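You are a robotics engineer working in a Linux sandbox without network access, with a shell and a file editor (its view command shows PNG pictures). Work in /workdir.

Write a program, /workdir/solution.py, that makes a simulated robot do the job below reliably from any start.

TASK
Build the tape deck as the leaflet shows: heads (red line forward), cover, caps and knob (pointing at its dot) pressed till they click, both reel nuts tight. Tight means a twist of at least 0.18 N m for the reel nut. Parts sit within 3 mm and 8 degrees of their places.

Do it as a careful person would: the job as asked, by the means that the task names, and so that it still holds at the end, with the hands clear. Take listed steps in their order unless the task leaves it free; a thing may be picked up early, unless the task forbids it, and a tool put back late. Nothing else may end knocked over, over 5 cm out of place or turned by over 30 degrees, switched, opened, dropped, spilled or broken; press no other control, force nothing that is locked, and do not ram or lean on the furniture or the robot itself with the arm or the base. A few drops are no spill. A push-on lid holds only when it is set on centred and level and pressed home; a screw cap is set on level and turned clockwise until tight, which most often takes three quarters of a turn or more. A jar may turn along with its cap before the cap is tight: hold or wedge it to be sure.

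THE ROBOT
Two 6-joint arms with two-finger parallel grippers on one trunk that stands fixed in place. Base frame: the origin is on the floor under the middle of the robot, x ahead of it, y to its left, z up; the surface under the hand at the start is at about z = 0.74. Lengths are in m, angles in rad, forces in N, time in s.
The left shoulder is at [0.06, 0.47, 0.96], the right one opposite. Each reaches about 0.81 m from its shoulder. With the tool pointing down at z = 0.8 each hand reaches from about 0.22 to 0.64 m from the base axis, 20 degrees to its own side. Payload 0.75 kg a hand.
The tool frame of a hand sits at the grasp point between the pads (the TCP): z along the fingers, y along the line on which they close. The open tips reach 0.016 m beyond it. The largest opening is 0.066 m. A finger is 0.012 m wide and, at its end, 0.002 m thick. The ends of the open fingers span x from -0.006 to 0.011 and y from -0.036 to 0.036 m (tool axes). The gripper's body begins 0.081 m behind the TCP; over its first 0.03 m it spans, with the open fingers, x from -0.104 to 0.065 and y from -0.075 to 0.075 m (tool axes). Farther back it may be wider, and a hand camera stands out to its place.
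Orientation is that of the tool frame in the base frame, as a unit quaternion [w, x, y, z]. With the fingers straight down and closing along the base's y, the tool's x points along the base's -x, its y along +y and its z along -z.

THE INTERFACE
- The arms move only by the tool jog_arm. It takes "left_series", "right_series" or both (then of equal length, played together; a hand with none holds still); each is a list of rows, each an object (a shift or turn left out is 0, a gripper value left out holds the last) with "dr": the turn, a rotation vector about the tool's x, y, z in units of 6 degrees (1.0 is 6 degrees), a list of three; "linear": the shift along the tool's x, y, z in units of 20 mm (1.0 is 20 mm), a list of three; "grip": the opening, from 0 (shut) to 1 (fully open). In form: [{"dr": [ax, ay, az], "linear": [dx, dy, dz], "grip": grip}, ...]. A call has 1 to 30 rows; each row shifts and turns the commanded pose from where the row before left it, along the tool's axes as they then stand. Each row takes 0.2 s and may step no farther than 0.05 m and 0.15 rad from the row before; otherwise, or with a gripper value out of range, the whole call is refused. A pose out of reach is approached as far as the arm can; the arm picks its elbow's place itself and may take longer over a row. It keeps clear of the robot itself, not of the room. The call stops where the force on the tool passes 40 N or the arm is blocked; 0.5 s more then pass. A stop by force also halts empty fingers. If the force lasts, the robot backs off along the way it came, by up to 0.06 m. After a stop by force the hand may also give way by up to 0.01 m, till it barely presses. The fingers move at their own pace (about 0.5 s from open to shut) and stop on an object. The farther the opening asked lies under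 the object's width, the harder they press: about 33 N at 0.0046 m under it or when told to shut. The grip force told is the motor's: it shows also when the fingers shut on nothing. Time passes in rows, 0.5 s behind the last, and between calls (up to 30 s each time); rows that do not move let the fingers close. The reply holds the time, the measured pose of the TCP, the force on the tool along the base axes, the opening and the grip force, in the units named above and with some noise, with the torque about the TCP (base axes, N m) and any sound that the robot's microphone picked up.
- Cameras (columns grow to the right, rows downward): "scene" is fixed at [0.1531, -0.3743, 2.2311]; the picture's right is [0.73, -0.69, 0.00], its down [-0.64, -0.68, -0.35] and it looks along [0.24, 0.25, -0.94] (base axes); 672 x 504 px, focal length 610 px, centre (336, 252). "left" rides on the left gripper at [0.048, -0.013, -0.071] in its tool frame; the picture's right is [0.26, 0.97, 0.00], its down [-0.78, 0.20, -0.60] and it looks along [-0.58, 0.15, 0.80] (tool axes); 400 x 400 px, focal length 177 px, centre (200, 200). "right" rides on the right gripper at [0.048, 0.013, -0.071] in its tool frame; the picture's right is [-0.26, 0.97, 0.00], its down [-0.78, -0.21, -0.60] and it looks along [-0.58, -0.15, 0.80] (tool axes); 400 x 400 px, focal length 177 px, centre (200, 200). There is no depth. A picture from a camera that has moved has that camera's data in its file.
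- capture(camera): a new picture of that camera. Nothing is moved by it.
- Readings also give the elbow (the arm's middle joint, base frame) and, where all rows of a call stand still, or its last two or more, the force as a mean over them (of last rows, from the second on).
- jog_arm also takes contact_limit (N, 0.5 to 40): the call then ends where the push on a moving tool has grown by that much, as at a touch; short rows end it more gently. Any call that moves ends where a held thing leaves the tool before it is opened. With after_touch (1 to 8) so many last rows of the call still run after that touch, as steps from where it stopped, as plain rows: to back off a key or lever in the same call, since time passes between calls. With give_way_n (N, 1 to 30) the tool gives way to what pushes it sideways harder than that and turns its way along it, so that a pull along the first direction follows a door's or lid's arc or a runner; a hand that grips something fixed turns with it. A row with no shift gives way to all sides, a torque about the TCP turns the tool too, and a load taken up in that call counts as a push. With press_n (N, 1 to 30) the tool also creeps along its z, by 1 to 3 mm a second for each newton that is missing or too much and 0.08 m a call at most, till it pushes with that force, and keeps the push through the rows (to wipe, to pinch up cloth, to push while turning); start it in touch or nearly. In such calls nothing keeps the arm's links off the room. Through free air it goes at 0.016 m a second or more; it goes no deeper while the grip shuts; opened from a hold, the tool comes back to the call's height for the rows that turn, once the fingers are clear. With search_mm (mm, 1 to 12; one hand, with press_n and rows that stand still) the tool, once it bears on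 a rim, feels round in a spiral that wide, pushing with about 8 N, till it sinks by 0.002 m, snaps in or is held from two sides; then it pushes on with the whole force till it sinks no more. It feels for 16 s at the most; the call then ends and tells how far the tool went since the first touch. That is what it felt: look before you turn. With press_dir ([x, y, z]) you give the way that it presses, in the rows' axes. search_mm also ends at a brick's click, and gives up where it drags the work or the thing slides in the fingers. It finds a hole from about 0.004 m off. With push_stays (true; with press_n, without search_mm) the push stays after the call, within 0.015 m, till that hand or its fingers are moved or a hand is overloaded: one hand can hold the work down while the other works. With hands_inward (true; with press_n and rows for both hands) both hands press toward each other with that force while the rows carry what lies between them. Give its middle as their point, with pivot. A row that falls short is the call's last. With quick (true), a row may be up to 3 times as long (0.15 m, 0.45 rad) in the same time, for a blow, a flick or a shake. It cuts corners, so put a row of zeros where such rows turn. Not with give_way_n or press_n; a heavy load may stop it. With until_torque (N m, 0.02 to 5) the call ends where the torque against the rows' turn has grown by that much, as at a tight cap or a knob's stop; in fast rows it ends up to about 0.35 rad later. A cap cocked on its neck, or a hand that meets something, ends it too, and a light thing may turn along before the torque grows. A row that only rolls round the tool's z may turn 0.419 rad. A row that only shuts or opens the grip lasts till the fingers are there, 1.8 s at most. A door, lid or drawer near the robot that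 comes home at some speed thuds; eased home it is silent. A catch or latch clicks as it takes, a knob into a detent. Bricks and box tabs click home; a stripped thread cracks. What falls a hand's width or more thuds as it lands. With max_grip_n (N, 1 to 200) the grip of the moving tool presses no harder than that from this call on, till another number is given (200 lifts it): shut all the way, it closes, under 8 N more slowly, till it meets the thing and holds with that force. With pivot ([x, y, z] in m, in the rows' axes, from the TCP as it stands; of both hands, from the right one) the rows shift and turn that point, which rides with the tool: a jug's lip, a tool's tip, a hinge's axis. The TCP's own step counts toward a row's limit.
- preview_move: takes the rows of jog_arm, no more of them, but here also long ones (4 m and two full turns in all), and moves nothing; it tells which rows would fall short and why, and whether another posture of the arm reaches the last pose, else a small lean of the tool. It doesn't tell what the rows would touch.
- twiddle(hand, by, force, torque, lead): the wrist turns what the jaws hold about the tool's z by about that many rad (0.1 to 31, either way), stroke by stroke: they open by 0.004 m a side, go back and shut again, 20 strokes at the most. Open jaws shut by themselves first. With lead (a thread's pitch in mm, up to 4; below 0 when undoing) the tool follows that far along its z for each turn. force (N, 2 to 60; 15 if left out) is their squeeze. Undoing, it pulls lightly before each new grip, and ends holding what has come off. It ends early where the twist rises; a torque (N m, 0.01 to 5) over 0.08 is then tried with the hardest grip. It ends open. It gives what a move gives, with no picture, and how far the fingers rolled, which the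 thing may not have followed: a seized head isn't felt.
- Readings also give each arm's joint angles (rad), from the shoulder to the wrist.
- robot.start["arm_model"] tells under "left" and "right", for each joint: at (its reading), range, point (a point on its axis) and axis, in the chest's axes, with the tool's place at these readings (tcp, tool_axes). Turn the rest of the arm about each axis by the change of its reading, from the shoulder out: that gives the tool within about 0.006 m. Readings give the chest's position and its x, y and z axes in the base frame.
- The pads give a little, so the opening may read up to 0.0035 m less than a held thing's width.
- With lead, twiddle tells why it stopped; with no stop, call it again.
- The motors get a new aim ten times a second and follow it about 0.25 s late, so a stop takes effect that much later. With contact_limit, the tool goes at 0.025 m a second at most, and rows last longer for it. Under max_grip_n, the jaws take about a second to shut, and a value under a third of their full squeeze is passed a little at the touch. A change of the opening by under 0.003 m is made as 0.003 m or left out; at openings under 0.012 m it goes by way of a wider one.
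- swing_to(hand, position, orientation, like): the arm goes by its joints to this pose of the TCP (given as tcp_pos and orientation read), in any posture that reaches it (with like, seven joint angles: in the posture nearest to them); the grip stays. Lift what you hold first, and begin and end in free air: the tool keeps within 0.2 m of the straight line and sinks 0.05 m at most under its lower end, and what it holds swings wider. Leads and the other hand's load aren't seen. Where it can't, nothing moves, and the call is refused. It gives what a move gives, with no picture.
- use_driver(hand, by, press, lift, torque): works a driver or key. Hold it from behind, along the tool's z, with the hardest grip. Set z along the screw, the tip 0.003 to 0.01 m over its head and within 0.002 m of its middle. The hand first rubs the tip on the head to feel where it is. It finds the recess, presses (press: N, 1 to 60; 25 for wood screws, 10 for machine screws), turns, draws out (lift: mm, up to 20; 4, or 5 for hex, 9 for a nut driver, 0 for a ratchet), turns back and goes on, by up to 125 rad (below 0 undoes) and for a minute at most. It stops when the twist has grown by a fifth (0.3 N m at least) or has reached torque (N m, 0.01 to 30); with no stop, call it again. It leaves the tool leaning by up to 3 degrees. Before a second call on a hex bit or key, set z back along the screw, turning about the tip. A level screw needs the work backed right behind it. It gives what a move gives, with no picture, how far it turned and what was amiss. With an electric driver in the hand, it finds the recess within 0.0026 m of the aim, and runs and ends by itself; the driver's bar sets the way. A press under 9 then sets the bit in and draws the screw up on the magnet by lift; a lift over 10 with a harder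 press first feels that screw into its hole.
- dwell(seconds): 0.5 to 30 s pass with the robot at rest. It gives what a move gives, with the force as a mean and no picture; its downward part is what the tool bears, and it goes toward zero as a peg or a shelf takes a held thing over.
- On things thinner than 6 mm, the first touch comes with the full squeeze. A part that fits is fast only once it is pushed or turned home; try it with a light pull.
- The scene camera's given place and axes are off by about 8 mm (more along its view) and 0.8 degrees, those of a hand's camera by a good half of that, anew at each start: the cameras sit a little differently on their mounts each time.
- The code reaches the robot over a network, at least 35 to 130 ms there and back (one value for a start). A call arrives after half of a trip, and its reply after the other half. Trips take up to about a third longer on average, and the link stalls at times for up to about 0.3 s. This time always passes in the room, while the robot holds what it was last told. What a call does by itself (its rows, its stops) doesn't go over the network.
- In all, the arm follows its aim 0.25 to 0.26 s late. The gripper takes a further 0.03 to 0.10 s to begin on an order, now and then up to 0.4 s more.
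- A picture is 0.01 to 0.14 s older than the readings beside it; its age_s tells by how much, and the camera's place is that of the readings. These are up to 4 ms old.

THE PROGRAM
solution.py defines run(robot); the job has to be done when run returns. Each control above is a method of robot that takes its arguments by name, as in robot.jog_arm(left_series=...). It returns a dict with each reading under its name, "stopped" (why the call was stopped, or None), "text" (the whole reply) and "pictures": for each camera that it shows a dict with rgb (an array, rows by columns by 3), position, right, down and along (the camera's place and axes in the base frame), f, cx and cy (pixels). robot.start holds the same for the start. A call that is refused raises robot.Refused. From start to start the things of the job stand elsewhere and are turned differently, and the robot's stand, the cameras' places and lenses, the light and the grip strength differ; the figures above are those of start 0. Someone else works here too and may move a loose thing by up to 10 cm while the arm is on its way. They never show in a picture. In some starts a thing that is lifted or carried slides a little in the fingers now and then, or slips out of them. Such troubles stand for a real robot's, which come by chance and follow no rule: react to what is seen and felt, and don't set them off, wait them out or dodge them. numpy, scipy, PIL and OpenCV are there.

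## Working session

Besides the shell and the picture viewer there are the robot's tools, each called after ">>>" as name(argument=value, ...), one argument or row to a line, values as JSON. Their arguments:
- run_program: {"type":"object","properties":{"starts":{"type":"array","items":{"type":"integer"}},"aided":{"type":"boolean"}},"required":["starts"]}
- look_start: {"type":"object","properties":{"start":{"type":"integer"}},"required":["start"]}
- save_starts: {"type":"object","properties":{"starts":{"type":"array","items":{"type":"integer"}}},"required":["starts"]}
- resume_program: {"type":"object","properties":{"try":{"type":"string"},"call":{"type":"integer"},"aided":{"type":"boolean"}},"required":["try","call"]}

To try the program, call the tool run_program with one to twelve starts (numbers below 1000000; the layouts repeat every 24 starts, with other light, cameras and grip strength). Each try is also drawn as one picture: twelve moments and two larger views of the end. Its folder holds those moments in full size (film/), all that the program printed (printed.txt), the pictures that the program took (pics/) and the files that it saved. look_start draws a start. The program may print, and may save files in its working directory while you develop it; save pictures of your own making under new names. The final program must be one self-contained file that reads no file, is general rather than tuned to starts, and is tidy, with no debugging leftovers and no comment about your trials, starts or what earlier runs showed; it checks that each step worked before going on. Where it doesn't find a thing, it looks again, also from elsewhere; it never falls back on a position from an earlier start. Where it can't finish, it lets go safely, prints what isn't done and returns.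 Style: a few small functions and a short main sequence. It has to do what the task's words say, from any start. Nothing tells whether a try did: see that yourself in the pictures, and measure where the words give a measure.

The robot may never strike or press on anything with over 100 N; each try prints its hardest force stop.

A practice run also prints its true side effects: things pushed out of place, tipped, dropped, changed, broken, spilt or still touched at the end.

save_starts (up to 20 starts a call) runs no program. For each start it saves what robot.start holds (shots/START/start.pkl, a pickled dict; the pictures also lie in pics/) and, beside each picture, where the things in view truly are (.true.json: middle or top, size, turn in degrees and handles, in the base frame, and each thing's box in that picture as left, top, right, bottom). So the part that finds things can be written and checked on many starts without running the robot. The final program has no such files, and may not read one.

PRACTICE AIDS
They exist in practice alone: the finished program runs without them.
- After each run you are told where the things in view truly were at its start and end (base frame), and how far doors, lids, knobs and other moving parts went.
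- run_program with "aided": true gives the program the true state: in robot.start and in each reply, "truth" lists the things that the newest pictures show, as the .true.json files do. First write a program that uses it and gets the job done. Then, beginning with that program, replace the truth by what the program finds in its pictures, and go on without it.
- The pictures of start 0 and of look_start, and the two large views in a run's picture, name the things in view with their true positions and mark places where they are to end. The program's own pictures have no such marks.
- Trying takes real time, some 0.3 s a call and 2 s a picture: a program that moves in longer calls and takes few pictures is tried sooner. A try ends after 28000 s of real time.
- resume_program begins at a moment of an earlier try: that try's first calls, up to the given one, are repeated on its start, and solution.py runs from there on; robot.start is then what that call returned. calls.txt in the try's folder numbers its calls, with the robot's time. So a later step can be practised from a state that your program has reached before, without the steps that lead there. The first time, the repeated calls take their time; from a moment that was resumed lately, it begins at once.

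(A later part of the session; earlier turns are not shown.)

```bash
cd /workdir && cat src/f_vision.py src/g_scene.py
```

```text
# ---------------------------------------------------------------- finding a shape's pose in pictures

BLURS = (3.2, 1.5, 0)


def paint_map(picture, name):
    """How much each pixel looks like a paint, from 0 to 1."""
    r, g, b = np.moveaxis(picture.rgb / np.float32(picture.arm.white), -1, 0)
    red, blue = np.log((r + 12) / (g + 12)), np.log((b + 12) / (g + 12))
    purple, warm = red + blue, (red - blue) / 2
    return {'red': lambda: ramp(purple, .12, .45) * ramp(red, .1, .3) * ramp(r, 10, 40),
            'green': lambda: ramp(red, .1, -.1) * ramp(blue, -.04, -.16) * ramp(purple, -.15, -.35),
            'blue': lambda: ramp(warm, -.05, -.25) * ramp(blue, .1, .25),
            'teal': lambda: ramp(red, -.03, -.15) * ramp(abs(blue - .02), .25, .12) * ramp(purple, 0, -.1),
            'brass': lambda: np.maximum(ramp(purple, -.1, -.3) * ramp(red, -.2, -.08), .6 * ramp(g, 215, 240)),
            'pine': lambda: ramp(purple, -.02, -.12) * ramp(warm, .04, .14) * ramp(g, 50, 90),
            'steel': lambda: ramp(abs(warm), .2, .1) * ramp(abs(purple - .03), .2, .1) * ramp(g, 25, 85),
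            'white': lambda: ramp(abs(warm), .3, .15) * ramp(g / (cv2.GaussianBlur(g, (0, 0), 3) + 5), 1, 1.4),
            'black': lambda: ramp(abs(warm) + g / 1000, .28, .17) * ramp(abs(purple - .04), .3, .15) * ramp(g, 170, 80),
            'hole': lambda: ramp(g / (cv2.GaussianBlur(g, (0, 0), 3) + 5), .9, .4)}[name]()


def edge_map(rgb):
    """Direction (as a doubled angle) and sharpness of colour edges, near 1 on any clear edge."""
    r, g, b = np.moveaxis(cv2.GaussianBlur(rgb, (0, 0), .6), -1, 0)
    level = cv2.GaussianBlur(r + g + b, (0, 0), 2.5) + 60
    shares = np.stack([r - g, b - g], -1) / (r + g + b + 40)[..., None]
    slope = [cv2.Scharr(np.dstack([r + g + b, shares]), -1, *d, scale=1 / 32) for d in ((1, 0), (0, 1))]
    dx, dy = (np.dstack([s[..., 0] / level, 6 * s[..., 1:]]) for s in slope)
    doubled = np.dstack([(dy * dy - dx * dx).sum(2), -2 * (dx * dy).sum(2)])
    size = np.sqrt(np.hypot(doubled[..., 0], doubled[..., 1])) + 1e-6
    return doubled / (size * (cv2.dilate(size, np.ones((3, 3))) + .07))[..., None]


def layer(picture, name, level):
    """A picture's map of edges or of one paint at a level of blur, in thousandths."""
    if (name, level) not in picture.layers:
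        if BLURS[level]:
            gain = 1 + .45 * BLURS[level] if name == 'edges' else 1
            made = gain * cv2.GaussianBlur(np.float32(layer(picture, name, 2)), (0, 0), BLURS[level] * (1 if name == 'edges' else .6))
        elif name == 'edges':
            made = 1000 * edge_map(picture.rgb) * picture.free[..., None]
        else:
            made = 1000 * paint_map(picture, name) * picture.free
        picture.layers[name, level] = np.int16(made)
    return picture.layers[name, level]


def look_up(image, u, v):
    return cv2.remap(image, u, v, cv2.INTER_LINEAR)


def agreement(shape, poses, picture, level):
    """How well each pose of the shape explains the picture: about 1 where all fits, 0 where nothing is seen."""
    M = np.float32(picture.view @ poses)
    R, t = M[:, :3, :3], M[:, :3, 3:]
    eye = -(t * R).sum(1)
    focal, (cx, cy) = np.float32(picture.focal), np.float32(picture.centre)
    size = np.float32(shape.scale * focal / max(np.median(t[:, 2]), .03))

    def project(points):
        x, y, z = np.moveaxis((R.reshape(-1, 3) @ points.T).reshape(len(R), 3, -1) + t, 1, 0)
        zoom = focal / np.maximum(z, .01)
        return x * zoom, y * zoom, zoom

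    def facing(points, normals):
        return eye @ normals.T - (points * normals).sum(1)

    E = shape.edges
    u, v, zoom = project(E[:, :3])
    du, dv, dz = np.moveaxis((R.reshape(-1, 3) @ E[:, 3:6].T).reshape(len(R), 3, -1), 1, 0)
    du, dv = du - u * dz / focal, dv - v * dz / focal
    length = np.sqrt(du * du + dv * dv) + np.float32(1e-9)
    one, other = facing(E[:, :3], E[:, 6:9]) > 0, facing(E[:, :3], E[:, 9:12]) > 0
    found = look_up(layer(picture, 'edges', level), u + cx, v + cy)
    fits = (found[..., 0] * (du * du - dv * dv) + found[..., 1] * (2 * du * dv)) / (1000 * length)
    fits -= np.float32(.15) * length * look_up(picture.free, u + cx, v + cy)
    score = (fits * zoom * ((one ^ other) + (one & other) * E[:, 12])).sum(1) / (3.5 * size)
    middle = t[:, :2, 0] * focal / t[:, 2]
    across = np.sign((u - middle[:, :1]) * dv - (v - middle[:, 1:]) * du) * (.06 * size + 1) / length
    inside, outside = (look_up(layer(picture, shape.paint, level), u + cx + k * dv, v + cy - k * du) for k in (-across, across))
    seen = look_up(picture.free, u + cx + across * dv, v + cy - across * du)
    score += ((inside - outside) * seen * length * zoom * (one ^ other)).sum(1) / (9000 * size)
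    for paint, S in shape.spots.items():
        u, v, zoom = project(S[:, :3])
        area = np.maximum(facing(S[:, :3], S[:, 3:6]), 0) * zoom * zoom * zoom * (S[:, 6] / focal)
        if shape.mirror and paint in (shape.paint, 'hole'):
            view, up = unit(eye), np.float32(picture.up @ poses[:, :3, :3])
            area *= .2 + .8 * ramp(2 * (view @ S[:, 3:6].T) * (up @ S[:, 3:6].T) - (view * up).sum(1)[:, None], -.1, .3)
        shown = look_up(layer(picture, paint, level), u + cx, v + cy) / np.float32(1000) - S[:, 7]
        score += (shown * area * look_up(picture.free, u + cx, v + cy)).sum(1) / size ** 2 * (.4 if paint == shape.paint else 1)
    return score


def jitter(poses, noise):
    """Poses shifted and turned about their own origins, along the axes of the frame they are given in."""
    moved = poses.copy()
    moved[:, :3, :3] = Rotation.from_rotvec(noise[:, 3:]).as_matrix() @ poses[:, :3, :3]
    moved[:, :3, 3] += noise[:, :3]
    return moved


def surprise(poses, expected, shifts, angle):
    """What it costs poses to differ from the expected one, given the usual shifts along the axes and the usual turn."""
    moved = (poses[:, :3, 3] - expected[:3, 3]) / shifts
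    turned = norm(poses[:, :3, :3] - expected[:3, :3], axis=(1, 2)) / (2 ** .5 * angle)
    return .05 * (np.log1p(moved ** 2).sum(1) + np.log1p(turned ** 2))


def search(shape, pictures, starts, spread, count=600, rounds=9, cost=lambda poses: 0):
    """Best pose and its agreement, sought around the starts; spread gives the doubt in shift and turn."""
    spread = np.array(spread, float)
    pixel = np.mean([norm(p.camera[:3, 3] - starts[0, :3, 3]) / p.focal for p in pictures])
    one_pixel = np.repeat([pixel, pixel / (.6 * shape.scale)], 3)
    poses = starts[np.arange(count) % len(starts)]
    poses, kept = jitter(poses, RANDOM.normal(size=(count, 6)) * spread), poses[:0]
    few = max(count // 4, 60)
    for step in np.geomspace(max(2.5, .03 * shape.scale / pixel), .12, rounds):
        level = 0 if step > 2 else 1 if step > .8 else 2
        poses = np.r_[kept, poses]
        score = np.mean([agreement(shape, poses, p, level) for p in pictures], 0)
        order = np.argsort(cost(poses) - score)
        kept = poses[order[:max(3, int(few * min(step, 2.5) / 12))]]
        noise = RANDOM.normal(size=(few, 6)) * np.minimum(.6 * step * one_pixel, .5 * spread)
        poses = jitter(kept[np.arange(few) % len(kept)], noise)
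    return kept[0], score[order[0]]


# ---------------------------------------------------------------- the things on the table

COUNTS = {'spacer': 3, 'cap': 3, 'guide roller': 2, 'reel table': 2, 'reel nut': 2}
TRAYS, REELS = ('left tray', 'right tray'), ('full reel', 'empty reel')
FIXTURES, LARGE = TRAYS + ('leaflet', 'stand'), REELS + ('cover', 'reel table')
SMALL = tuple(kind for kind in SHAPES if kind not in FIXTURES + LARGE)
PEGS = {'left tray': [(-29, 72), (-29, 27), (-29, -17)], 'right tray': [(30, 80), (30, 28), (30, -26)]}
TRAY, STAND = TABLE + 12 * MM, TABLE + 36 * MM
YAWS = turn(EZ, np.arange(36) * 10 * DEG)
LIKELY, SURE = .45, .5      # agreement of a part with pictures from afar and from close by
UNSEEN = [block((-300, 300), (-700, 700), 0)] + [block((200 + 25 * i, 600), (-330, 330), -25 + 45 * i) for i in range(6)]


def over_deck(points, margin=0.):
    return (abs(points[..., :2]) < PLATE + margin).all(-1)


class Part:
    def __init__(self, kind, pose, score=1.):
        self.kind, self.shape, self.pose, self.score = kind, SHAPES[kind], pose, score
        self.checked = self.fitted = False

    @property
    def middle(self):
        return self.pose[:3, 3]

    def top(self):
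        return place(self.pose, self.shape.hull)[:, 2].max()

    def merit(self):
        """Of two parts seen in one place, the one that explains more."""
        return (self.score - .2) * self.shape.scale ** .5

    def outlines(self):
        """Point sets that stand for the part in a Room."""
        if self.kind == 'leaflet':
            return [place(self.pose, box_points((x, x + 50), (-220, 220), (0, 10), 1000)) for x in range(-160, 140, 50)]
        if self.kind in TRAYS:
            return [place(self.pose, P) for P in [self.shape.hull] + [disc(*peg, 3, 12) for peg in PEGS[self.kind]]]
        if self.on_stand():
            return self.stand().outlines()
        return [place(self.pose, P) for P in np.split(self.shape.hull, [8] if self.kind.endswith('head') else [])]

    def on_stand(self):
        return self.kind in REELS and STAND < self.middle[2] < STAND + .012

    def stand(self):
        return Part('stand', shift(*self.middle[:2], (TABLE + STAND) / 2))

    def covers(self, points, margin=0.):
        """Whether points lie within the part's outline."""
        local = abs(place(inv(self.pose), points))
        if self.shape.is_round:
            local[..., 0], local[..., 1] = norm(local[..., :2], axis=-1), 0
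        return (local < self.shape.size / 2 + margin).all(-1)

    def overlaps(self, other):
        return ((self.kind in FIXTURES) == (other.kind in FIXTURES)
                and (self.covers(other.middle, 3 * MM) or other.covers(self.middle, 3 * MM)))


def missing(parts, kinds=LARGE + SMALL):
    return [kind for kind in kinds if sum(p.kind == kind for p in parts) < COUNTS.get(kind, 1)]


def room_of(parts, more=()):
    roofs = [(p.middle, 64 * MM, 6.5 * MM) for p in parts if p.on_stand()]
    return Room(DECK + [points for p in parts for points in p.outlines()] + list(more), roofs)


def lying(shape, R):
    """The shape turned by R, with its lowest point at height zero."""
    return shift(z=-place(R, shape.hull)[:, 2].min()) @ R


def rests(kind):
    """The ways in which a kind of thing lies on a level surface."""
    shape, upright, flipped, side = SHAPES[kind], np.eye(4), turn(EX, np.pi), turn(EX, np.pi / 2)
    if kind == 'leaflet':
        return [lying(shape, turn(EY, -60 * DEG))]
    if kind in FIXTURES + REELS:
        return [lying(shape, upright)]
    if kind.endswith('head'):
        return [shift(z=10 * MM)] + [lying(shape, R) for R in (upright, flipped, *(side @ YAWS[::9]))]
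    if kind == 'knob':
        return [lying(shape, R) for R in (upright, flipped, *(side @ YAWS[::9]))]
    if kind == 'cover':
        return [lying(shape, R) for R in (upright, flipped, turn(EY, np.pi / 2), turn(EY, -np.pi / 2))]
    return [lying(shape, R) for R in ((upright, flipped, side) if kind in ('cap', 'reel nut') else (upright, side))]


def leanings(kind):
    """Ways in which a small round part may lean on something."""
    tilts = (20, 35, 55) if kind in SMALL and SHAPES[kind].is_round else ()
    return [lying(SHAPES[kind], turn(EX, tilt * DEG)) for tilt in tilts]


def all_ways(kind):
    return rests(kind) + leanings(kind)


def floors(kind, spot, parts):
    """Heights of what a thing at that spot may lie on."""
    if kind in FIXTURES:
        return [TABLE]
    lowest = [0.] if over_deck(spot, .005) else [STAND, TABLE] if kind in REELS else [TABLE]
    return lowest + [p.top() for p in parts if p.kind in TRAYS + LARGE and p.covers(np.r_[spot[:2], p.middle[2]], .015)]


def resting_starts(kind, spot, parts, ways):
    """For each of some ways to lie at a spot, poses to start a search from."""
    yaws = YAWS[np.arange(-2, 3)] if kind in FIXTURES else YAWS
    return [shift(*spot[:2], z) @ yaws @ way for z in floors(kind, spot, parts) for way in ways]


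def sight(picture, points, parts):
    """How well a picture shows the points: from nearby, from above, and not behind fingers, deck or reels."""
    ray = picture.camera[:3, 3] - points

    def at_height(z):
        return points + ray * (z - points[..., 2:]) / ray[..., 2:]
    hidden = over_deck(at_height(0), .004) & (points[..., 2] < 0)
    for reel in (p for p in parts if p.on_stand()):
        hidden |= reel.covers(at_height(reel.middle[2])) & (points[..., 2] < STAND)
    steep = np.maximum(ray[..., 2], 0) / norm(ray, axis=-1)
    return sample(picture.free, picture.project(points)) * ~hidden * steep ** 4 / (ray * ray).sum(-1)


def best_views(pictures, point, parts, count=4):
    worth = np.array([sight(p, point[None], parts)[0] for p in pictures])
    return [pictures[i] for i in np.argsort(-worth)[:count] if worth[i] > .08 * worth.max()]


class Overview:
    """Pictures laid together over the table, to tell where a paint shows."""
    CELL = 3 * MM

    def __init__(self, pictures, parts, deck_too):
        self.pictures, self.parts, self.looks = pictures, parts, {}
        x, y = np.meshgrid(np.arange(-.32, .4, self.CELL), np.arange(-.7, .76, self.CELL), indexing='ij')
        self.points = np.stack([x, y, 0 * x], -1)
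        self.points[..., 2] = np.where(over_deck(self.points, .004), 0, TABLE)
        self.allowed = (x > TABLE_EDGE - .03) & (deck_too | (self.points[..., 2] < 0))
        for leaflet in (p for p in parts if p.kind == 'leaflet'):
            local = place(inv(leaflet.pose), self.points)
            self.allowed &= (local[..., 2] > .008) | (abs(local[..., 1]) > .33)

    def evidence(self, paint, height):
        if height not in self.looks:
            points = self.points + height * EZ
            self.looks[height] = [(np.float32(p.project(points)), np.float32(sight(p, points, self.parts) * self.allowed))
                                  for p in self.pictures]
        shown = sum(sample(layer(p, paint, 2), uv) * worth for p, (uv, worth) in zip(self.pictures, self.looks[height]))
        return shown / (1000 * sum(worth for _, worth in self.looks[height]) + 500)

    def patches(self, paint, size, heights, count):
        """The spots that look most like a patch of that paint and size."""
        maps, size = [self.evidence(paint, h) for h in heights], size / self.CELL
        blobs = np.max([cv2.GaussianBlur(m, (0, 0), .3 * size) - cv2.GaussianBlur(m, (0, 0), .6 * size) for m in maps], 0)
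        peaks = np.argwhere((blobs == cv2.dilate(blobs, np.ones((int(size * .6) * 2 + 1,) * 2))) & (blobs > .04))
        return [self.points[i] + heights[0] * EZ for i in sorted(map(tuple, peaks), key=lambda i: -blobs[i])[:count]]

    def candidates(self, kind):
        shape = SHAPES[kind]
        if kind not in SMALL:
            return self.patches(shape.paint, shape.scale, (.048, .024) if kind in REELS else (.024,), 5)
        spots = []
        for paint in {'black': ('black', 'steel', 'brass'), 'steel': ('steel', 'black')}.get(shape.paint, [shape.paint]):
            for new in self.patches(paint, .02, (.012, .024), 14 if paint == shape.paint else 10):
                if all(norm(new - old) > .01 for old in spots):
                    spots.append(new)
        return spots

    def sightings(self, kind, ways):
        """Likely places of a kind of thing that lies in one of these ways, as parts, the best first."""
        spots = [s for s in self.candidates(kind) if not any(p.covers(s) for p in self.parts if p.kind not in FIXTURES)]
        found, distinct = [guess(kind, best_views(self.pictures, s, self.parts), s, self.parts, ways) for s in spots], []
        for part in sorted(filter(None, found), key=lambda part: -part.score):
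            if not any(part.overlaps(p) for p in self.parts + distinct):
                distinct.append(part)
        return distinct


def guess(kind, pictures, spot, parts, ways):
    """A part of that kind near the spot, if the pictures allow for one."""
    if pictures:
        starts, doubt = np.concatenate(resting_starts(kind, spot, parts, ways)), .002 + .1 * SHAPES[kind].scale
        pose, score = search(SHAPES[kind], pictures[:2], starts, [doubt, doubt, 0, 0, 0, .1], max(400, 4 * len(starts)), 4)
        if score > .5 * LIKELY:
            starts[:, :2, 3] = pose[:2, 3]
            return Part(kind, *search(SHAPES[kind], pictures, starts, [doubt / 2, doubt / 2, 0, 0, 0, .1], 900))


def find_leaflet(pictures):
    views = best_views(pictures, np.array([.3, 0, 0]), [])
    starts = shift(.37, 0, TABLE) @ rests('leaflet')[0]
    return Part('leaflet', *search(SHAPES['leaflet'], views, starts[None], [.04, .07, 0, 0, 0, .25], 3000, 14))


def take_stock(pictures, parts):
    """Adds to the parts the things that the pictures show, the plainest kinds first."""
    for kinds, ways in ((TRAYS, rests), (LARGE, rests), (('reel nut', 'cap'), rests), (SMALL, rests), (SMALL, all_ways)):
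        overview = Overview(pictures, parts, False)
        found = [new for kind in missing(parts, kinds) for new in overview.sightings(kind, ways(kind))]
        for new in sorted(found, key=Part.merit, reverse=True):
            if new.score > LIKELY and missing(parts, [new.kind]) and not any(new.overlaps(p) for p in parts):
                parts.append(new)


def tilt(pose, other):
    """Angle between the ways up of two poses, as seen from the part."""
    return angle_between(pose[2, :3], other[2, :3])


def locate(kind, pictures, spot, parts):
    """A part near a spot: lying in one of its ways, or leaning if that fits clearly better."""
    def fits(ways, parts):
        found = [search(shape, pictures, starts, [4 * MM, 4 * MM, 0, 0, 0, .1], 700, 7) for starts in resting_starts(kind, spot, parts, ways)]
        return [pose for pose, _ in sorted(found, key=lambda f: -f[1])]
    shape = SHAPES[kind]
    poses = fits(rests(kind), parts)
    level = max((Part(kind, *search(shape, pictures, pose[None], [MM, MM, 0, 0, 0, .05], 300)) for pose in poses[:3]), key=Part.merit)
    starts = np.array(poses[:4])
    starts[:, :3, 3] = level.middle
    leaning = max((Part(kind, *search(shape, pictures, np.array(s), [2 * MM, 2 * MM, 2 * MM, a, a, a], 1800, 12))
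                   for s, a in ((starts, .4), (fits(leanings(kind), [])[:2], .1)) if len(s)), key=Part.merit)
    ground = room_of(parts).above(leaning.middle + circle(shape.size.max() / 2 + 2 * MM), 0)
    gain = .06 if np.ptp(ground) > 2 * MM else .2
    return leaning if leaning.score > level.score + gain and tilt(leaning.pose, level.pose) > 9 * DEG else level


def identify(kind, pictures, spot, parts):
    """The part at a spot: of the expected kind, unless another kind explains the pictures clearly better."""
    part = locate(kind, pictures, spot, parts)
    rivals = [guess(other, pictures, spot, parts, rests(other)) for other in SMALL if other != kind] if kind in SMALL else []
    say('identify', kind, '%.2f' % part.score, [(r.kind, round(float(r.score), 2)) for r in rivals if r and r.overlaps(part)])
    rivals = [r for r in rivals if r and r.overlaps(part) and r.score > SURE and r.merit() > 1.15 * part.merit()]
    return locate(max(rivals, key=Part.merit).kind, pictures, spot, parts) if rivals else part
```

```bash
cd /workdir && cat src/h_plan.py src/i_steps.py
```

```text
# ---------------------------------------------------------------- choosing grasps

HOVER = 55 * MM
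SPACE = np.array([5, 2.5]) * MM     # room left beside a part by the open fingers: as a rule, and at the least
REGRASP = 2.5
AT_TIP = shift(-TIP_MIDDLE, 0, -TIP)


class Grasps:
    """Tool poses in a part's frame, each with the width that it spans and its cost; at a rim they come from the side."""

    def __init__(self, frames, widths, costs=0., at_rim=False):
        self.frames, self.widths, self.costs, self.at_rim = frames, np.broadcast_to(widths, len(frames)), costs, at_rim


def flank_grasps(kind):
    """Fingers on two flanks, pitched about the line on which they close, and reaching more or less far down."""
    shape = SHAPES[kind]
    spins = {'knob': np.arange(0, 360, 15), 'cover': [90, 270]}.get(kind, [0] if shape.is_round else [0, 90, 180, 270])
    spin, pitch, depth = grid(np.radians(spins), np.arange(-180, 180, 7.5 if shape.is_round else 10) * DEG, [-.3, .1, .4, .7])
    frames = turn(EZ, spin) @ turn(EY, np.pi + pitch) @ shift(z=depth * min(shape.size[2] / 2, .01)) @ AT_TIP
    if kind == 'cover':
        frames = shift(z=14 * MM) @ frames
    return Grasps(frames, shape.size[0] if shape.is_round else abs(frames[:, :3, 1]) @ shape.size, .7 - depth)


def hub_grasps(kind):
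    """The fingertips in two of a reel's windows, as deep as the tape lets them, on either side of its hub."""
    depth = 2 * MM if kind == 'full reel' else 5 * MM
    spin, pitch = grid([0, np.pi], np.arange(-50, 51, 5) * DEG)
    corner = shift(x=5 * MM * np.clip(pitch / (25 * DEG), -1, 1))
    return Grasps(shift(1.2 * depth + MM, 0, 6 * MM - depth) @ turn(EZ, spin) @ turn(EY, np.pi + pitch) @ corner @ AT_TIP, 42 * MM)


def rim_grasps():
    """A reel's rim between the fingers, best at a spoke; they slope down towards the hub to keep the hand off the table."""
    spin, slope, side = grid(np.arange(-60, 60, 5) * DEG, np.radians([25, 29, 33, 38]), [np.pi / 2, -np.pi / 2])
    width = 12 * MM * (1 + np.sin(slope)) / np.cos(slope)
    frames = (turn(EZ, np.pi + spin) @ shift(-63.5 * MM, 0, -6 * MM) @ turn(EY, np.pi / 2 + slope)
              @ shift(-width / 2, 0, 12 * MM) @ turn(EZ, side) @ AT_TIP)
    return Grasps(frames, width, 3 * slope + ramp(abs(spin), 5 * DEG, 20 * DEG), True)


def rim_holds():
    """How the reel lies between the fingers once it is lifted, its far side drooping a little."""
    frames = shift(-42 * MM, 0, 2 * MM) @ turn(EY, 93 * DEG) @ turn(EZ, [np.pi / 2, -np.pi / 2]) @ AT_TIP
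    return Grasps(frames, 12 * MM, at_rim=True)


def fingertip_pushes(shape):
    """The shut fingers with their lowest corner on the middle of a part's top."""
    pitch = np.arange(-45, 46, 7.5) * DEG
    return Grasps(shift(z=shape.size[2] / 2 + 3 * MM) @ turn(EY, np.pi + pitch) @ shift(x=4 * MM * np.sign(pitch)) @ AT_TIP, 0.)


def alike(kind, pose):
    """All poses in which the part looks and works the same."""
    if not SHAPES[kind].is_round or kind == 'knob':
        return pose[None]
    return pose @ YAWS[::12] if kind in REELS else pose @ turn(EZ, np.arctan2(pose[2, 1], pose[2, 0])) @ YAWS


class Reaches:
    """How the arm can get at a part in each of some poses with each of some grasps."""

    def __init__(self, arm, poses, grasps, room, load=None):
        """With load (the part's hull) the hand may also come and go slantwise, along its fingers."""
        self.arm, self.grasps, self.poses, self.room = arm, grasps, poses, room
        size = len(poses), len(grasps.frames)
        self.cost, self.q = np.full(size, np.inf), np.zeros(size + (6,))
        self.way, self.space = np.zeros(size + (3,)), np.zeros(size)
        rises = np.einsum('pi,gij->pgj', poses[:, 2, :3], grasps.frames[:, :3, :3])
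        p, g = np.nonzero((rises[..., 2] < -.42) & (abs(rises[..., 1]) < .55) | grasps.at_rim)
        self.consider(p, g, grasps.at_rim, load)
        if load is not None:
            self.consider(p, g, True, load)

    def posture(self, tools, ways):
        """The better wrist posture for each tool pose and the way to it, with its cost."""
        q = self.arm.solve(tools)
        cost = strain(q)
        for way in [ways, EZ][:1 + self.grasps.at_rim]:
            over = self.arm.solve(frame(p=HOVER * way) @ tools)
            cost = np.maximum(cost, strain(over)) + np.where(abs(q - over).max(-1) < .7, 0, np.inf)
        return q[np.arange(len(q)), cost.argmin(1)], cost.min(1)

    def leeway(self, tools, ways, width, loads):
        """The space that the fingers have beside the part on their way; zero where something is in that way."""
        room, i, space = self.room, np.arange(len(tools)), np.zeros(len(tools))
        for height in (0, .01, .02, .035, HOVER):
            lift = frame(p=height * ways[i])
            free = room.fingers(lift @ tools[i], OPEN if height == HOVER else width + 2 * SPACE[1])
            if height in (0, HOVER):
                free = np.minimum(free, room.clearance(lift @ tools[i], width))
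            if loads is not None and height:
                free = np.minimum(free, room.above(place(lift, loads[i]), 0).min(-1))
            i = i[free > MM]
        roomy = np.min([room.fingers(frame(p=h * ways[i]) @ tools[i], width + 2 * SPACE[0], 2) for h in (0, .015)], 0) > MM
        space[i] = np.where(roomy, *SPACE)
        return space

    def consider(self, p, g, slantwise, load):
        tools = self.poses[p] @ self.grasps.frames[g]
        ways = -tools[:, :3, 2] if slantwise else np.broadcast_to(EZ, (len(p), 3))
        q, cost = self.posture(tools, ways)
        if not self.grasps.at_rim:
            gaze = angle_between(-tools[:, 2, :3], self.arm.mount()[:3, 2])
            cost += 2.4 * (1 + tools[:, 2, 2]) + 4 * abs(tools[:, 2, 1]) + .3 * gaze ** 2 + slantwise
        space = np.zeros(len(p))
        for width in np.unique(self.grasps.widths.round(4)):
            i = np.nonzero((cost < self.cost[p, g]) & (abs(self.grasps.widths[g] - width) < 1e-4))[0]
            space[i] = self.leeway(tools[i], ways[i], width, None if load is None else place(self.poses[p[i]], load))
        cost += np.select([space == SPACE[0], space > 0], [0, 1.2], np.inf)
        cost[space > 0] += ramp(self.room.body(tools[space > 0], 6), .012, 0)
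        i = cost < self.cost[p, g]
        self.cost[p[i], g[i]], self.q[p[i], g[i]], self.way[p[i], g[i]], self.space[p[i], g[i]] = cost[i], q[i], ways[i], space[i]

    def best(self, extra=0.):
        """The cheapest move, given what else each pose or grasp costs."""
        total = self.cost + extra
        return Move(self, np.unravel_index(total.argmin(), total.shape), total.min())


class Move:
    """One way for an arm to get at a part; the empty hand comes and goes along way."""

    def __init__(self, reaches, index, cost):
        self.arm, self.cost, self.pose, self.q = reaches.arm, cost, reaches.poses[index[0]].copy(), reaches.q[index]
        self.grasp, self.width = reaches.grasps.frames[index[1]], reaches.grasps.widths[index[1]]
        self.way, self.opening = reaches.way[index], self.width + 2 * reaches.space[index]
        self.at_rim = reaches.grasps.at_rim

    def tool(self, offset=np.zeros(3)):
        return frame(p=offset) @ self.pose @ self.grasp


def cheapest(moves):
    return min(moves, key=lambda move: move.cost)


def free_spots(part, room):
    """Free level places to put a part down: near where it is, on the deck, and in front of the deck."""
    radius = part.shape.size.max() / 2 + .004
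    x, y = grid(np.arange(TABLE_EDGE + .025 + radius, .2, .01), np.arange(-.55, .56, .01))
    spots = np.c_[x, y, np.where(over_deck(np.c_[x, y]), 0, TABLE)]
    around = spots[:, None] + np.concatenate([circle(radius * k, 12) for k in (.01, .5, 1)])
    crowding = sum((room.above(spots[:, None] + circle(radius + r, 20), 6) < -MM).mean(1) for r in (.005, .02, .04))
    level = (abs(room.above(around, 2)) < MM).all(1)
    costs = [np.where(level, norm(spots[:, :2] - aim, axis=1) + .5 * crowding, np.inf)
             for aim in (part.middle[:2], (.03, 0), (-.16, 0))]
    return spots[np.unique([c.argmin() for c in costs])]


class Plan:
    """The cheapest ways to bring a part to its goal, putting it down between grasps where one grasp won't do."""

    def __init__(self, arms, part, step, room, whim=0.):
        """With whim, chance has a say among grasps that are nearly as good as the best."""
        self.arms, self.part, self.room, self.whim, self.stops = arms, part, room, whim, None
        self.grasps = hub_grasps(part.kind) if part.kind in REELS else flank_grasps(part.kind)
        self.goals = [shift(z=h) @ step.poses for h in step.releases]
        if part.kind == 'full reel' and part.on_stand():
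            self.grasps, self.goals = rim_holds(), [shift(z=h * MM) @ step.poses for h in (11.5, 12.5, 13.5)]
        self.onward = {arm: self.to_goal(arm, self.grasps, self.goals[::2])[0] for arm in arms}

    def to_goal(self, arm, grasps, goals):
        """What it costs each grasp to end at the goal or just above it, and the best move of all."""
        options = [(Reaches(arm, poses, grasps, self.room), 250 * (poses[0, 2, 3] - goals[0][0, 2, 3])) for poses in goals]
        return np.min([r.cost.min(0) + extra for r, extra in options], 0), cheapest(r.best(extra) for r, extra in options)

    def add_stops(self):
        """Works out, for places to put the part down, what it costs to go on from them."""
        kind, yaws = self.part.kind, YAWS[::2]
        ways = rests(kind)
        ways = [ways[1], *ways[3:]] if kind.endswith('head') else ways[:1] + ways[2:3] * (kind in ('cap', 'reel nut', 'knob'))
        spots = free_spots(self.part, self.room)
        self.stops = np.concatenate([frame(p=spot) @ yaws @ way for spot in spots for way in ways])
        costs = {arm: Reaches(arm, self.stops, self.grasps, self.room).cost for arm in self.arms}
        for _ in range(3):
            self.after = REGRASP + np.min([(costs[a] + self.grasps.costs + self.onward[a]).min(1) for a in self.arms], 0)
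            if len(self.goals[0]) > 1:
                upright = self.after.reshape(-1, len(yaws))[::len(ways)]
                upright[:] = upright.min(1, keepdims=True)
            for arm in self.arms:
                self.onward[arm] = np.minimum(self.onward[arm], (costs[arm] + self.after[:, None]).min(0))

    def first_move(self):
        part, grasps = self.part, rim_grasps() if self.grasps.at_rim else self.grasps
        loose = part.shape.hull if part.middle[2] < TRAY + 2 * MM else None
        reaches = [Reaches(arm, alike(part.kind, part.pose), grasps, self.room, loose) for arm in self.arms]
        chance = self.whim * RANDOM.random(reaches[0].cost.shape) ** .1
        while True:
            move = cheapest(r.best(grasps.costs + chance + np.resize(self.onward[r.arm], len(grasps.frames))) for r in reaches)
            if self.stops is not None or grasps.at_rim or move.cost < 2 + REGRASP:
                break
            self.add_stops()
        if np.isinf(move.cost):
            raise Trouble(f'no way to grasp the {part.kind}')
        return move

    def to_stop(self, arm, held):
        if self.stops is None:
            self.add_stops()
        return cheapest(Reaches(arm, shift(z=h) @ self.stops, held, self.room).best(np.minimum(self.after, 30)[:, None] + 250 * h)
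                        for h in (0, 1.5 * MM, 3 * MM))

    def next_move(self, move, finish=True):
        """Where to take the part that is held as in that move, and whether that is its goal."""
        held = Grasps(move.grasp[None], move.width, at_rim=move.at_rim)
        final = best = self.to_goal(move.arm, held, self.goals)[1]
        if not held.at_rim and (final.cost > 2 + REGRASP or self.stops is not None or not finish):
            best = cheapest([self.to_stop(move.arm, held)] + [final] * finish)
        if np.isinf(best.cost):
            raise Trouble(f'no place for the {self.part.kind}')
        return best, best is final


def screw_stroke(arms, pose, room):
    """The longest clockwise sweep round a nut, as the move that begins it and the joint angles along it."""
    grasps, options = flank_grasps('reel nut'), []
    poses = pose @ YAWS[::-1]
    for arm in arms:
        reaches = Reaches(arm, poses, grasps, room)
        for first, g in np.argwhere(np.isfinite(reaches.cost)):
            turns = (first + np.arange(13)) % len(poses)
            q, cost = reaches.q[turns, g], reaches.cost[turns, g]
            steps = np.argmin(np.r_[np.isfinite(cost[1:]) & (abs(np.diff(q, axis=0)).max(1) < .45), False])
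            if steps:
                options.append((cost[:steps + 1].mean() + grasps.costs[g] + 20 / steps, reaches, (first, g), steps))
    if not options:
        raise Trouble('no way to turn the nut')
    cost, reaches, index, steps = min(options, key=lambda option: option[0])
    return Move(reaches, index, cost), steps * 10 * DEG


# ---------------------------------------------------------------- the leaflet's steps

class Step:
    """A kind of part, the place of its middle, how far it slides into that place (all mm), and whether it clicks."""

    def __init__(self, kind, spot, height, slide, clicks=False):
        self.kind, self.goal, self.slide, self.clicks = kind, frame(p=np.r_[spot, height] * MM), slide * MM, clicks
        self.poses = self.goal @ YAWS if kind in REELS else alike(kind, self.goal)
        self.force = 20 if clicks else 4
        self.releases = np.array([0, 1.5, 3] if slide < 20 or clicks else [0, 2.5, 5, 7.5]) * MM


POSTS = GUIDE_POSTS + [PINCH_POST]
NUT_TIGHT = 37 * MM
STEPS = ([Step(kind, socket, 20, 8, True) for kind, socket in zip(('erase head', 'record head', 'play head'), SOCKETS)]
         + [Step('cover', SOCKETS[1], 17.5, 30, True), Step('knob', KNOB_SHAFT, 10, 10.5, True)]
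         + [Step('spacer', post, 5, 33) for post in POSTS]
         + [Step(kind, post, 17, 23) for kind, post in zip(('guide roller', 'guide roller', 'pinch roller'), POSTS)]
         + [Step('cap', post, 30.5, 9, True) for post in POSTS]
         + [Step('reel table', spindle, 8, 37) for spindle in SPINDLES]
         + [Step(kind, spindle, 22, 21) for kind, spindle in zip(REELS, SPINDLES)]
         + [Step('reel nut', spindle, 44, 2.5) for spindle in SPINDLES])
```

```bash
cd /workdir && cat src/j_job.py
```

```text
# ---------------------------------------------------------------- keeping track of the parts

SURVEY = [(.15, .1, .33), (-.19, .06, .28), (-.14, .28, .27), (-.12, .48, .27), (.02, .38, .27), (.16, .46, .27), (.14, .26, .27)]


def slanted(azimuth, slope=.8):
    return np.array([slope * np.cos(azimuth), slope * np.sin(azimuth), -1])


class Bench:
    """The two arms and all that is known about the things before them."""

    def __init__(self, robot):
        self.arms, self.parts = (Arm(robot, 'left'), Arm(robot, 'right')), []

    def room(self, without=None, more=()):
        return room_of([p for p in self.parts if p is not without], more)

    def other(self, arm):
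        return self.arms[arm is self.arms[0]]

    def use(self, arm, room):
        """Opens this arm's hand and gets the other arm out of its way."""
        self.other(arm).park(room)
        arm.grip(OPEN)

    def nearest_arm(self, spot):
        return min(self.arms, key=lambda arm: norm(arm.cal[:3] - spot))

    def look(self, views, room, arm=None):
        """Pictures for those of the views (target, distance, direction) that an arm can get."""
        pictures = []
        for target, distance, direction in views:
            looker = arm or self.nearest_arm(target)
            self.use(looker, room)
            try:
                looker.travel(looker.aim_camera(target, distance, room, direction), room)
                pictures.append(looker.snap())
            except Trouble as trouble:
                print(f'One view is left out: {trouble}.')
        if not pictures:
            raise Trouble('no view of that place')
        return pictures

    def survey(self):
        """Calibrates both arms at the deck and finds the things around it."""
        (left, right), room = self.arms, Room(DECK + UNSEEN)
        of_deck, of_table = [], []
        for arm in (right, left):
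            self.use(arm, room)
            of_deck += learn_arm(arm, room)
            if arm is right:
                left.guess_deck(right.shoulder - right.cal[:3])
            of_table += self.look([(np.array([x, -y * arm.side, TABLE]), far, -EZ) for x, y, far in SURVEY], room, arm)
        self.parts.append(find_leaflet(of_deck + of_table))
        take_stock(of_table, self.parts)

    def close_views(self, spot, size, sides):
        """Views of a spot from so many sides, as seen from the nearest arm; None is from above."""
        arm = self.nearest_arm(spot)
        outward = np.arctan2(*(spot - arm.cal[:3])[1::-1])
        return [(spot, .14 + .3 * size, -EZ if side is None else slanted(outward + side * arm.side)) for side in sides]

    def inspect(self, suspect):
        """Looks at a part from close by, puts the records right, and returns what truly lies there, if anything."""
        sides = (.9, -.9, 2.6, None) if suspect.kind.endswith(('head', 'cover')) else (.9, -.9, None)
        pictures = self.look(self.close_views(suspect.middle, suspect.shape.scale, sides), self.room())
        self.parts = [p for p in self.parts if p is not suspect]
        part = identify(suspect.kind, pictures, suspect.middle, self.parts)
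        say('inspected', suspect.kind, suspect.middle * 1e3, '->', part.kind, part.middle * 1e3, 'up', part.pose[2, :3], 'score %.2f' % part.score)
        note(inspected=part.kind, pose=part.pose, score=part.score, views=[p.n for p in pictures])
        if part.score < SURE or any(p.fitted and p.kind == part.kind and p.overlaps(part) for p in self.parts):
            return None
        part.checked = True
        self.keep(part)
        return part

    def keep(self, part):
        for new in [part, part.stand()] if part.on_stand() else [part]:
            self.parts = [p for p in self.parts if p.fitted or not p.overlaps(new)] + [new]

    def search_views(self, near):
        """Ever wider sets of views for seeking a part."""
        if near is not None:
            yield [(near, .24, direction) for direction in (slanted(1.2, .5), slanted(-1.2, .5), -EZ)]
        yield [(np.r_[reel.middle[:2], TABLE] - .045 * slanted(a, 1) * [1, 1, 0], .2, slanted(a, 1.2))
               for reel in self.parts if reel.on_stand() for a in (-1.8, -.6, .6, 1.8)] or [(np.zeros(3), .25, -EZ)]
        for azimuth in (.8, -.8, 2.4):
            yield [(np.array([x, side * y, TABLE]), .85 * far, slanted(side * azimuth, .5))
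                   for side in (1, -1) for x, y, far in SURVEY + [(0, .05, .3), (.05, .6, .3)]]

    def seek(self, kind, near=None):
        """Looks again from other places and sides till no part of that kind is missing."""
        mirages = []
        for effort, views in enumerate(self.search_views(near)):
            if not missing(self.parts, [kind]):
                return
            known = [p for p in self.parts if effort < 3 or p.checked or p.kind not in SMALL]
            suspects = Overview(self.look(views, self.room()), known, True).sightings(kind, all_ways(kind))
            say('seek', kind, len(views), *['%s %.2f' % (np.int32(s.middle * 1e3), s.score) for s in suspects[:6]])
            for suspect in [s for s in suspects if not any(s.overlaps(m) for m in mirages)][:4]:
                if missing(self.parts, [kind]) and not self.inspect(suspect):
                    mirages.append(suspect)

    def find(self, kind, near):
        """A loose part of that kind, the one nearest to a point, as it lies now."""
        for _ in range(4):
            loose = [p for p in self.parts if p.kind == kind and not p.fitted]
            suspect = min(loose, key=lambda p: norm(p.middle - near), default=None)
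            part = suspect and self.inspect(suspect)
            if part and part.kind == kind:
                return part
            self.seek(kind, suspect and suspect.middle)
        raise Trouble(f'no {kind} is to be found')

    def examine(self, step):
        """The part as it sits at a step's place, or None if it is not there."""
        shape, spot = SHAPES[step.kind], step.goal[:3, 3]
        pictures = self.look(self.close_views(spot, shape.scale, (.9, -.9)), self.room())
        starts = shift(z=np.linspace(-8 * MM * (step.kind == 'reel nut'), step.slide, 12)) @ step.goal
        if step.kind in REELS:
            starts = np.concatenate(starts[:, None] @ YAWS[:12])
        yaw = .15 if len(alike(step.kind, step.goal)) < len(YAWS) else 0
        part = Part(step.kind, *search(shape, pictures, starts, [MM, MM, 2 * MM, 0, 0, yaw]))
        say('examined', step.kind, untwist(inv(step.goal) @ part.pose) * np.repeat([1e3, 1 / DEG], 3), 'score %.2f' % part.score)
        note(examined=step.kind, pose=part.pose, score=part.score, views=[p.n for p in pictures])
        return part if part.score > LIKELY / 2 else None


# ---------------------------------------------------------------- handling one part

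def approach(move, hull):
    """Brings the open fingers from hovering to either side of the part."""
    arm = move.arm
    arm.grip(move.opening)
    tip = place(move.tool(), [TIP_MIDDLE, 0, TIP])
    clear = move.tool(move.way * (((place(move.pose, hull) - tip) @ move.way).max() + 3 * MM))
    arm.line(clear)
    arm.settle(clear)
    for _ in range(3):
        arm.line(move.tool(), step=.005)
        if (arm.tool() - move.tool())[:3, 3] @ move.way < 1.5 * MM:
            break
    say('at grasp, miss in tool', untwist(inv(move.tool()) @ arm.tool()) * 1e3)


def withdraw(move):
    move.arm.grip(move.opening)
    move.arm.line(frame(p=HOVER * move.way) @ move.arm.tool())


def gauge(part, move, trust=False):
    """Corrects the grasp by a picture of the part in the fingers; returns whether the part sat otherwise."""
    picture, expected = move.arm.snap().from_hand(), inv(move.grasp)
    spread = [3 * MM, .3 * MM, 3 * MM, 0, .15, 0]
    seen, score = search(part.shape, [picture], expected[None], spread, 1000,
                         cost=lambda poses: surprise(poses, expected, np.array(spread[:3]) / 2, .08))
    slid = norm(seen[:3, 3] - expected[:3, 3]) > 3.5 * MM or angle_between(seen[:3, 2], expected[:3, 2]) > 7 * DEG
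    say('gauge %.2f' % score, 'was %.2f' % agreement(part.shape, expected[None], picture, 2)[0], 'shift', (seen - expected)[:3, 3] * 1e3, 'turn', untwist(seen @ inv(expected))[3:] / DEG, 'SLID' * int(slid), 'w %.1f' % (move.arm.width * 1e3))
    note(gauge=part.kind, inside=expected, seen=seen, score=score)
    if slid or trust:
        move.grasp = inv(seen)
    move.arm.load = place(inv(move.grasp), part.shape.hull)
    return slid


def pick(bench, part, move):
    """Grasps and lifts the part; the move's grasp then tells how it is held."""
    arm, room = move.arm, bench.room()
    bench.use(arm, room)
    arm.travel(arm.nearest(move.tool(HOVER * move.way), move.q), room)
    spin = 0 if len(alike(part.kind, part.pose)) == len(YAWS) and abs(part.pose[2, 2]) > .99 else .03
    pose, score = search(part.shape, [arm.snap()], move.pose[None], [2 * MM, 2 * MM, 0, 0, 0, spin])
    say('hover', part.kind, 'score %.2f' % score, 'moved', (pose - move.pose)[:3, 3] * 1e3)
    if score < LIKELY:
        raise Trouble('it is no longer where it was')
    part.pose = move.pose = pose
    approach(move, part.shape.hull)
    if part.kind == 'full reel' and not move.at_rim:
        arm.press(4, 4)
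    arm.grip(0)
    say('gripped', '%.1f of %.1f' % (arm.width * 1e3, move.width * 1e3), 'miss in tool', untwist(inv(move.tool()) @ arm.tool()) * 1e3)
    inside, width = inv(move.grasp), move.width
    inside[[0, 2], 3] = place(inv(arm.tool()), part.middle)[[0, 2]]
    if move.at_rim:
        holds = rim_holds()
        inside, width = inv(holds.frames[np.argmax(holds.frames[:, 2, 1] * move.grasp[2, 1])]), holds.widths[0]
    if not width - 5.5 * MM < arm.width < move.width + 4 * MM:
        withdraw(move)
        raise Trouble('the fingers did not close on it properly')
    move.grasp, move.width = inv(inside), width
    arm.opening, arm.load = width, place(inside, part.shape.hull)


def height_over(move):
    """How far the held part is above the move's place."""
    return (move.arm.tool() @ inv(move.grasp) - move.pose)[2, 3]


def line_up(part, move, height):
    """Holds the part steady at that height over the move's place."""
    move.arm.line(move.tool(height * EZ))
    ok = move.arm.settle(move.tool(height * EZ), point=place(inv(move.tool()), move.pose[:3, 3] - EZ * part.shape.size[2] / 2))
    say('lined up', ok, (move.arm.tool() @ inv(move.grasp) - move.pose)[:3, 3] * 1e3)


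def set_down(part, move):
    line_up(part, move, 4 * MM)
    move.arm.line(move.tool(-1.5 * MM * EZ), step=.005)
    say('set down', (move.arm.tool() @ inv(move.grasp) - move.pose)[:3, 3] * 1e3)
    part.pose = move.pose
    withdraw(move)


def insert(part, move, step):
    """Feels the part into its place, pushes it home and lets go."""
    arm, release = move.arm, move.pose[2, 3] - step.goal[2, 3]
    move.pose[2, 3] = step.goal[2, 3]
    for reach in (4, 7, 10):
        line_up(part, move, step.slide + 5 * MM)
        arm.clicked = False
        arm.press(step.force, search_mm=reach)
        say('searched', arm.clicked, (arm.tool() @ inv(move.grasp) - move.pose)[:3, 3] * 1e3, arm.reply['stopped'] and 'sank')
        if not arm.clicked and height_over(move) < step.slide - 3 * MM and (step.clicks or height_over(move) > release + 2 * MM):
            arm.press(step.force, 12)
            say('pressed', arm.clicked, (arm.tool() @ inv(move.grasp) - move.pose)[:3, 3] * 1e3)
        if arm.clicked or height_over(move) < max(step.slide - 4 * MM, 4.5 * MM):
            part.pose = step.goal
            return withdraw(move)
        arm.rise(.02)
        gauge(part, move, trust=True)
    raise Trouble('it does not go in')


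def watch(bench, reel, move):
    """Where the other arm sees the lower mouth of the held reel's bore."""
    holder, watcher = move.arm, bench.other(move.arm)
    expected, room = holder.tool() @ inv(move.grasp), bench.room(reel, holder.outlines())
    outward, pictures = np.arctan2(*(expected[:3, 3] - watcher.cal[:3])[1::-1]), []
    watcher.grip(OPEN)
    for side in (1, -1):
        watcher.travel(watcher.aim_camera(expected[:3, 3], .2, room, slanted(outward + side, .5)), room)
        pictures.append(watcher.snap())
    pose, score = search(reel.shape, pictures, expected @ YAWS[:12], [4 * MM, 4 * MM, 4 * MM, .1, .1, .1], 3000, 14)
    say('watched %.2f' % score, 'off expected', (pose - expected)[:3, 3] * 1e3, 'off goal', (pose - move.pose)[:3, 3] * 1e3, 'up', pose[:3, 2])
    note(watched=reel.kind, pose=pose, score=score, views=[p.n for p in pictures])
    if score < LIKELY:
        raise Trouble('it is not to be seen in the fingers')
    return place(pose, -6 * MM * EZ)


def slip_on(bench, reel, move, step):
    """Lowers the reel on to its spindle while the other arm watches, for it gives way too easily to be felt in."""
    arm, release = move.arm, move.pose[2, 3] - step.goal[2, 3]
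    move.pose[2, 3], move.opening = step.goal[2, 3], move.width + 2 * SPACE[1]
    for attempt in range(6):
        line_up(reel, move, step.slide + 9 * MM)
        inside = inv(move.grasp)
        inside[:3, 3] = place(inv(arm.tool()), watch(bench, reel, move)) + 6 * MM * inside[:3, 2]
        move.grasp = inv(inside)
        line_up(reel, move, step.slide + 3 * MM)
        arm.line(move.tool((step.slide - 3 * MM) * EZ), step=2 * MM)
        swirl = np.r_[circle(1 + .5 * attempt, 8), circle(2 + .5 * attempt, 8), [[0, 0, 0], [0, 0, -4]]] * MM
        arm.follow([arm.nearest(move.tool(offset + (step.slide - 3 * MM) * EZ)) for offset in swirl])
        mouth = watch(bench, reel, move) + 6 * MM * EZ - step.goal[:3, 3]
        if norm(mouth[:2]) < 2.5 * MM and mouth[2] < step.slide - 2.5 * MM:
            bench.other(arm).park(bench.room(reel, arm.outlines()))
            arm.line(move.tool(release * EZ), step=3 * MM)
            reel.pose = step.goal
            return withdraw(move)
    raise Trouble('it does not go on')


def deliver(bench, part, plan, move, step, finish=True):
    """Carries the held part to its goal or to a stop on the way; returns whether it was the goal."""
    arm = move.arm
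    for _ in range(3):
        move, final = plan.next_move(move, finish)
        say('next', final, move.pose[:3, 3] * 1e3, 'up', move.pose[2, :3], 'tool z', move.tool()[:3, 2], 'cost %.1f' % move.cost)
        arm.travel(arm.nearest(move.tool(HOVER * EZ), move.q), plan.room)
        if move.at_rim or not gauge(part, move):
            break
    if move.at_rim:
        slip_on(bench, part, move, step)
    elif final:
        insert(part, move, step)
    else:
        set_down(part, move)
    return final


def let_go(arm, room):
    """Lowers what the hand still holds till it is borne, and leaves it there."""
    if arm.load is not None:
        with suppress(Trouble):
            arm.rise(-max(room.clearance(arm.tool(), arm.opening, arm.load), 0), contact_limit=10)
        arm.grip(arm.opening + 2 * SPACE[0])
        arm.line(arm.tool() @ shift(z=-HOVER))


def carry(bench, part, step, whim):
    """Takes the part one grasp further; returns whether it is then at its goal."""
    plan = Plan(bench.arms, part, step, bench.room(part), whim)
    move = plan.first_move()
    arm = move.arm
    say('move', arm.name, 'tool z', move.tool()[:3, 2], 'x', move.tool()[:3, 0], 'way', move.way, 'cost %.1f' % move.cost)
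    pick(bench, part, move)
    try:
        arm.line(frame(p=HOVER * (EZ if move.at_rim else move.way)) @ arm.tool())
        if not move.at_rim:
            gauge(part, move)
        return deliver(bench, part, plan, move, step)
    except Trouble:
        if arm.load is not None and not move.at_rim:
            with suppress(Trouble):
                arm.rise(.02)
                deliver(bench, part, plan, move, step, finish=False)
        spot = place(arm.tool() @ inv(move.grasp), [0, 0, 0])
        part.pose = shift(*spot[:2], floors(part.kind, spot, [])[-1]) @ rests(part.kind)[0]
        let_go(arm, plan.room)
        raise


def push_home(bench, part, whim):
    """Presses on the part's top with the shut fingers; returns whether it clicked."""
    room, pushes = bench.room(part), fingertip_pushes(part.shape)
    chance = whim * RANDOM.random((len(YAWS), len(pushes.frames)))
    move = cheapest(Reaches(arm, part.pose @ YAWS, pushes, room).best(chance) for arm in bench.arms)
    if np.isinf(move.cost):
        raise Trouble('no way to press on it')
    arm = move.arm
    bench.use(arm, room)
    arm.travel(arm.nearest(move.tool(HOVER * EZ), move.q), bench.room())
    arm.grip(0)
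    arm.line(move.tool(3 * MM * EZ))
    arm.settle(move.tool(3 * MM * EZ))
    arm.clicked = False
    arm.press(25, 14)
    say('pushed home', arm.clicked, untwist(inv(move.tool()) @ arm.tool()) * 1e3)
    arm.rise(HOVER)
    return arm.clicked


def tighten(bench, nut):
    """Turns the nut clockwise, stroke by stroke; returns whether it has resisted twice running."""
    room = bench.room(nut)
    move, sweep = screw_stroke(bench.arms, shift(*nut.middle[:2], NUT_TIGHT + 6 * MM), room)
    arm, resisted = move.arm, 0
    move.opening += 6 * MM
    say('stroke', arm.name, 'sweep %.0f' % (sweep / DEG), 'tool z', move.tool()[:3, 2], 'cost %.1f' % move.cost)
    bench.use(arm, room)
    arm.travel(arm.nearest(move.tool(HOVER * EZ), move.q), bench.room())
    approach(move, nut.shape.hull)
    path = [move.q]
    for angle in np.arange(4 * DEG, sweep, 4 * DEG):
        path.append(arm.nearest(move.pose @ turn(EZ, -angle) @ move.grasp, path[-1]))
    for _ in range(int(45 / sweep)):
        arm.grip(0)
        if arm.width < nut.shape.size[0] - 6 * MM:
            break
        start = arm.tool()
        stopped = arm.follow(path[1:], until_torque=.3)['stopped']
        say('turned', untwist(arm.tool() @ inv(start))[3:] / DEG, 'tip', place(arm.tool(), [TIP_MIDDLE, 0, TIP]) * 1e3, 'w %.1f' % (arm.width * 1e3), arm.reply[arm.name + '_force'], arm.reply[arm.name + '_ft_torque'], stopped)
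        arm.grip(move.opening)
        resisted = resisted + 1 if stopped else 0
        if resisted == 2:
            break
        arm.follow(path[np.argmin(abs(np.array(path) - arm.q).sum(1)):0:-2] + path[:1])
        if norm(arm.tool()[:3, 3] - move.tool()[:3, 3]) > 2.5 * MM:
            arm.line(move.tool())
    withdraw(move)
    return resisted == 2


# ---------------------------------------------------------------- the job

def bring(bench, step, whim):
    """Brings a part to the step's place, in as many grasps as it takes."""
    part = bench.find(step.kind, step.goal[:3, 3])
    for _ in range(6):
        if carry(bench, part, step, whim):
            return part
        part = bench.find(step.kind, part.middle)
    raise Trouble('it does not get to its place')


def secure(bench, part, step):
    """Makes sure that a part at its place sits right down, has clicked or is screwed tight."""
    fast = any(arm.clicked for arm in bench.arms) if step.clicks else step.kind != 'reel nut'
    for attempt in range(4):
        seen = bench.examine(step)
        if not seen or norm(seen.middle[:2] - step.goal[:2, 3]) > 3 * MM:
            raise Trouble('it is not at its place')
        part.pose = seen.pose
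        if step.kind == 'reel nut':
            if fast and part.middle[2] < NUT_TIGHT + 1.5 * MM:
                return
            fast = tighten(bench, part)
        elif fast and part.middle[2] < step.goal[2, 3] + 2.5 * MM:
            return
        else:
            fast |= push_home(bench, part, attempt)
    raise Trouble('it does not go home')


def do_step(bench, step):
    for attempt in range(5):
        for arm in bench.arms:
            arm.clicked = False
        try:
            part = bring(bench, step, attempt)
            secure(bench, part, step)
            part.fitted = part.checked = True
            return
        except Trouble as trouble:
            print(f'The {step.kind}: {trouble}.')
            say('TROUBLE', trouble)
    raise Trouble(f'the {step.kind} cannot be fitted')


def run(robot):
    bench = Bench(robot)
    bench.survey()
    for step in STEPS:
        do_step(bench, step)
```

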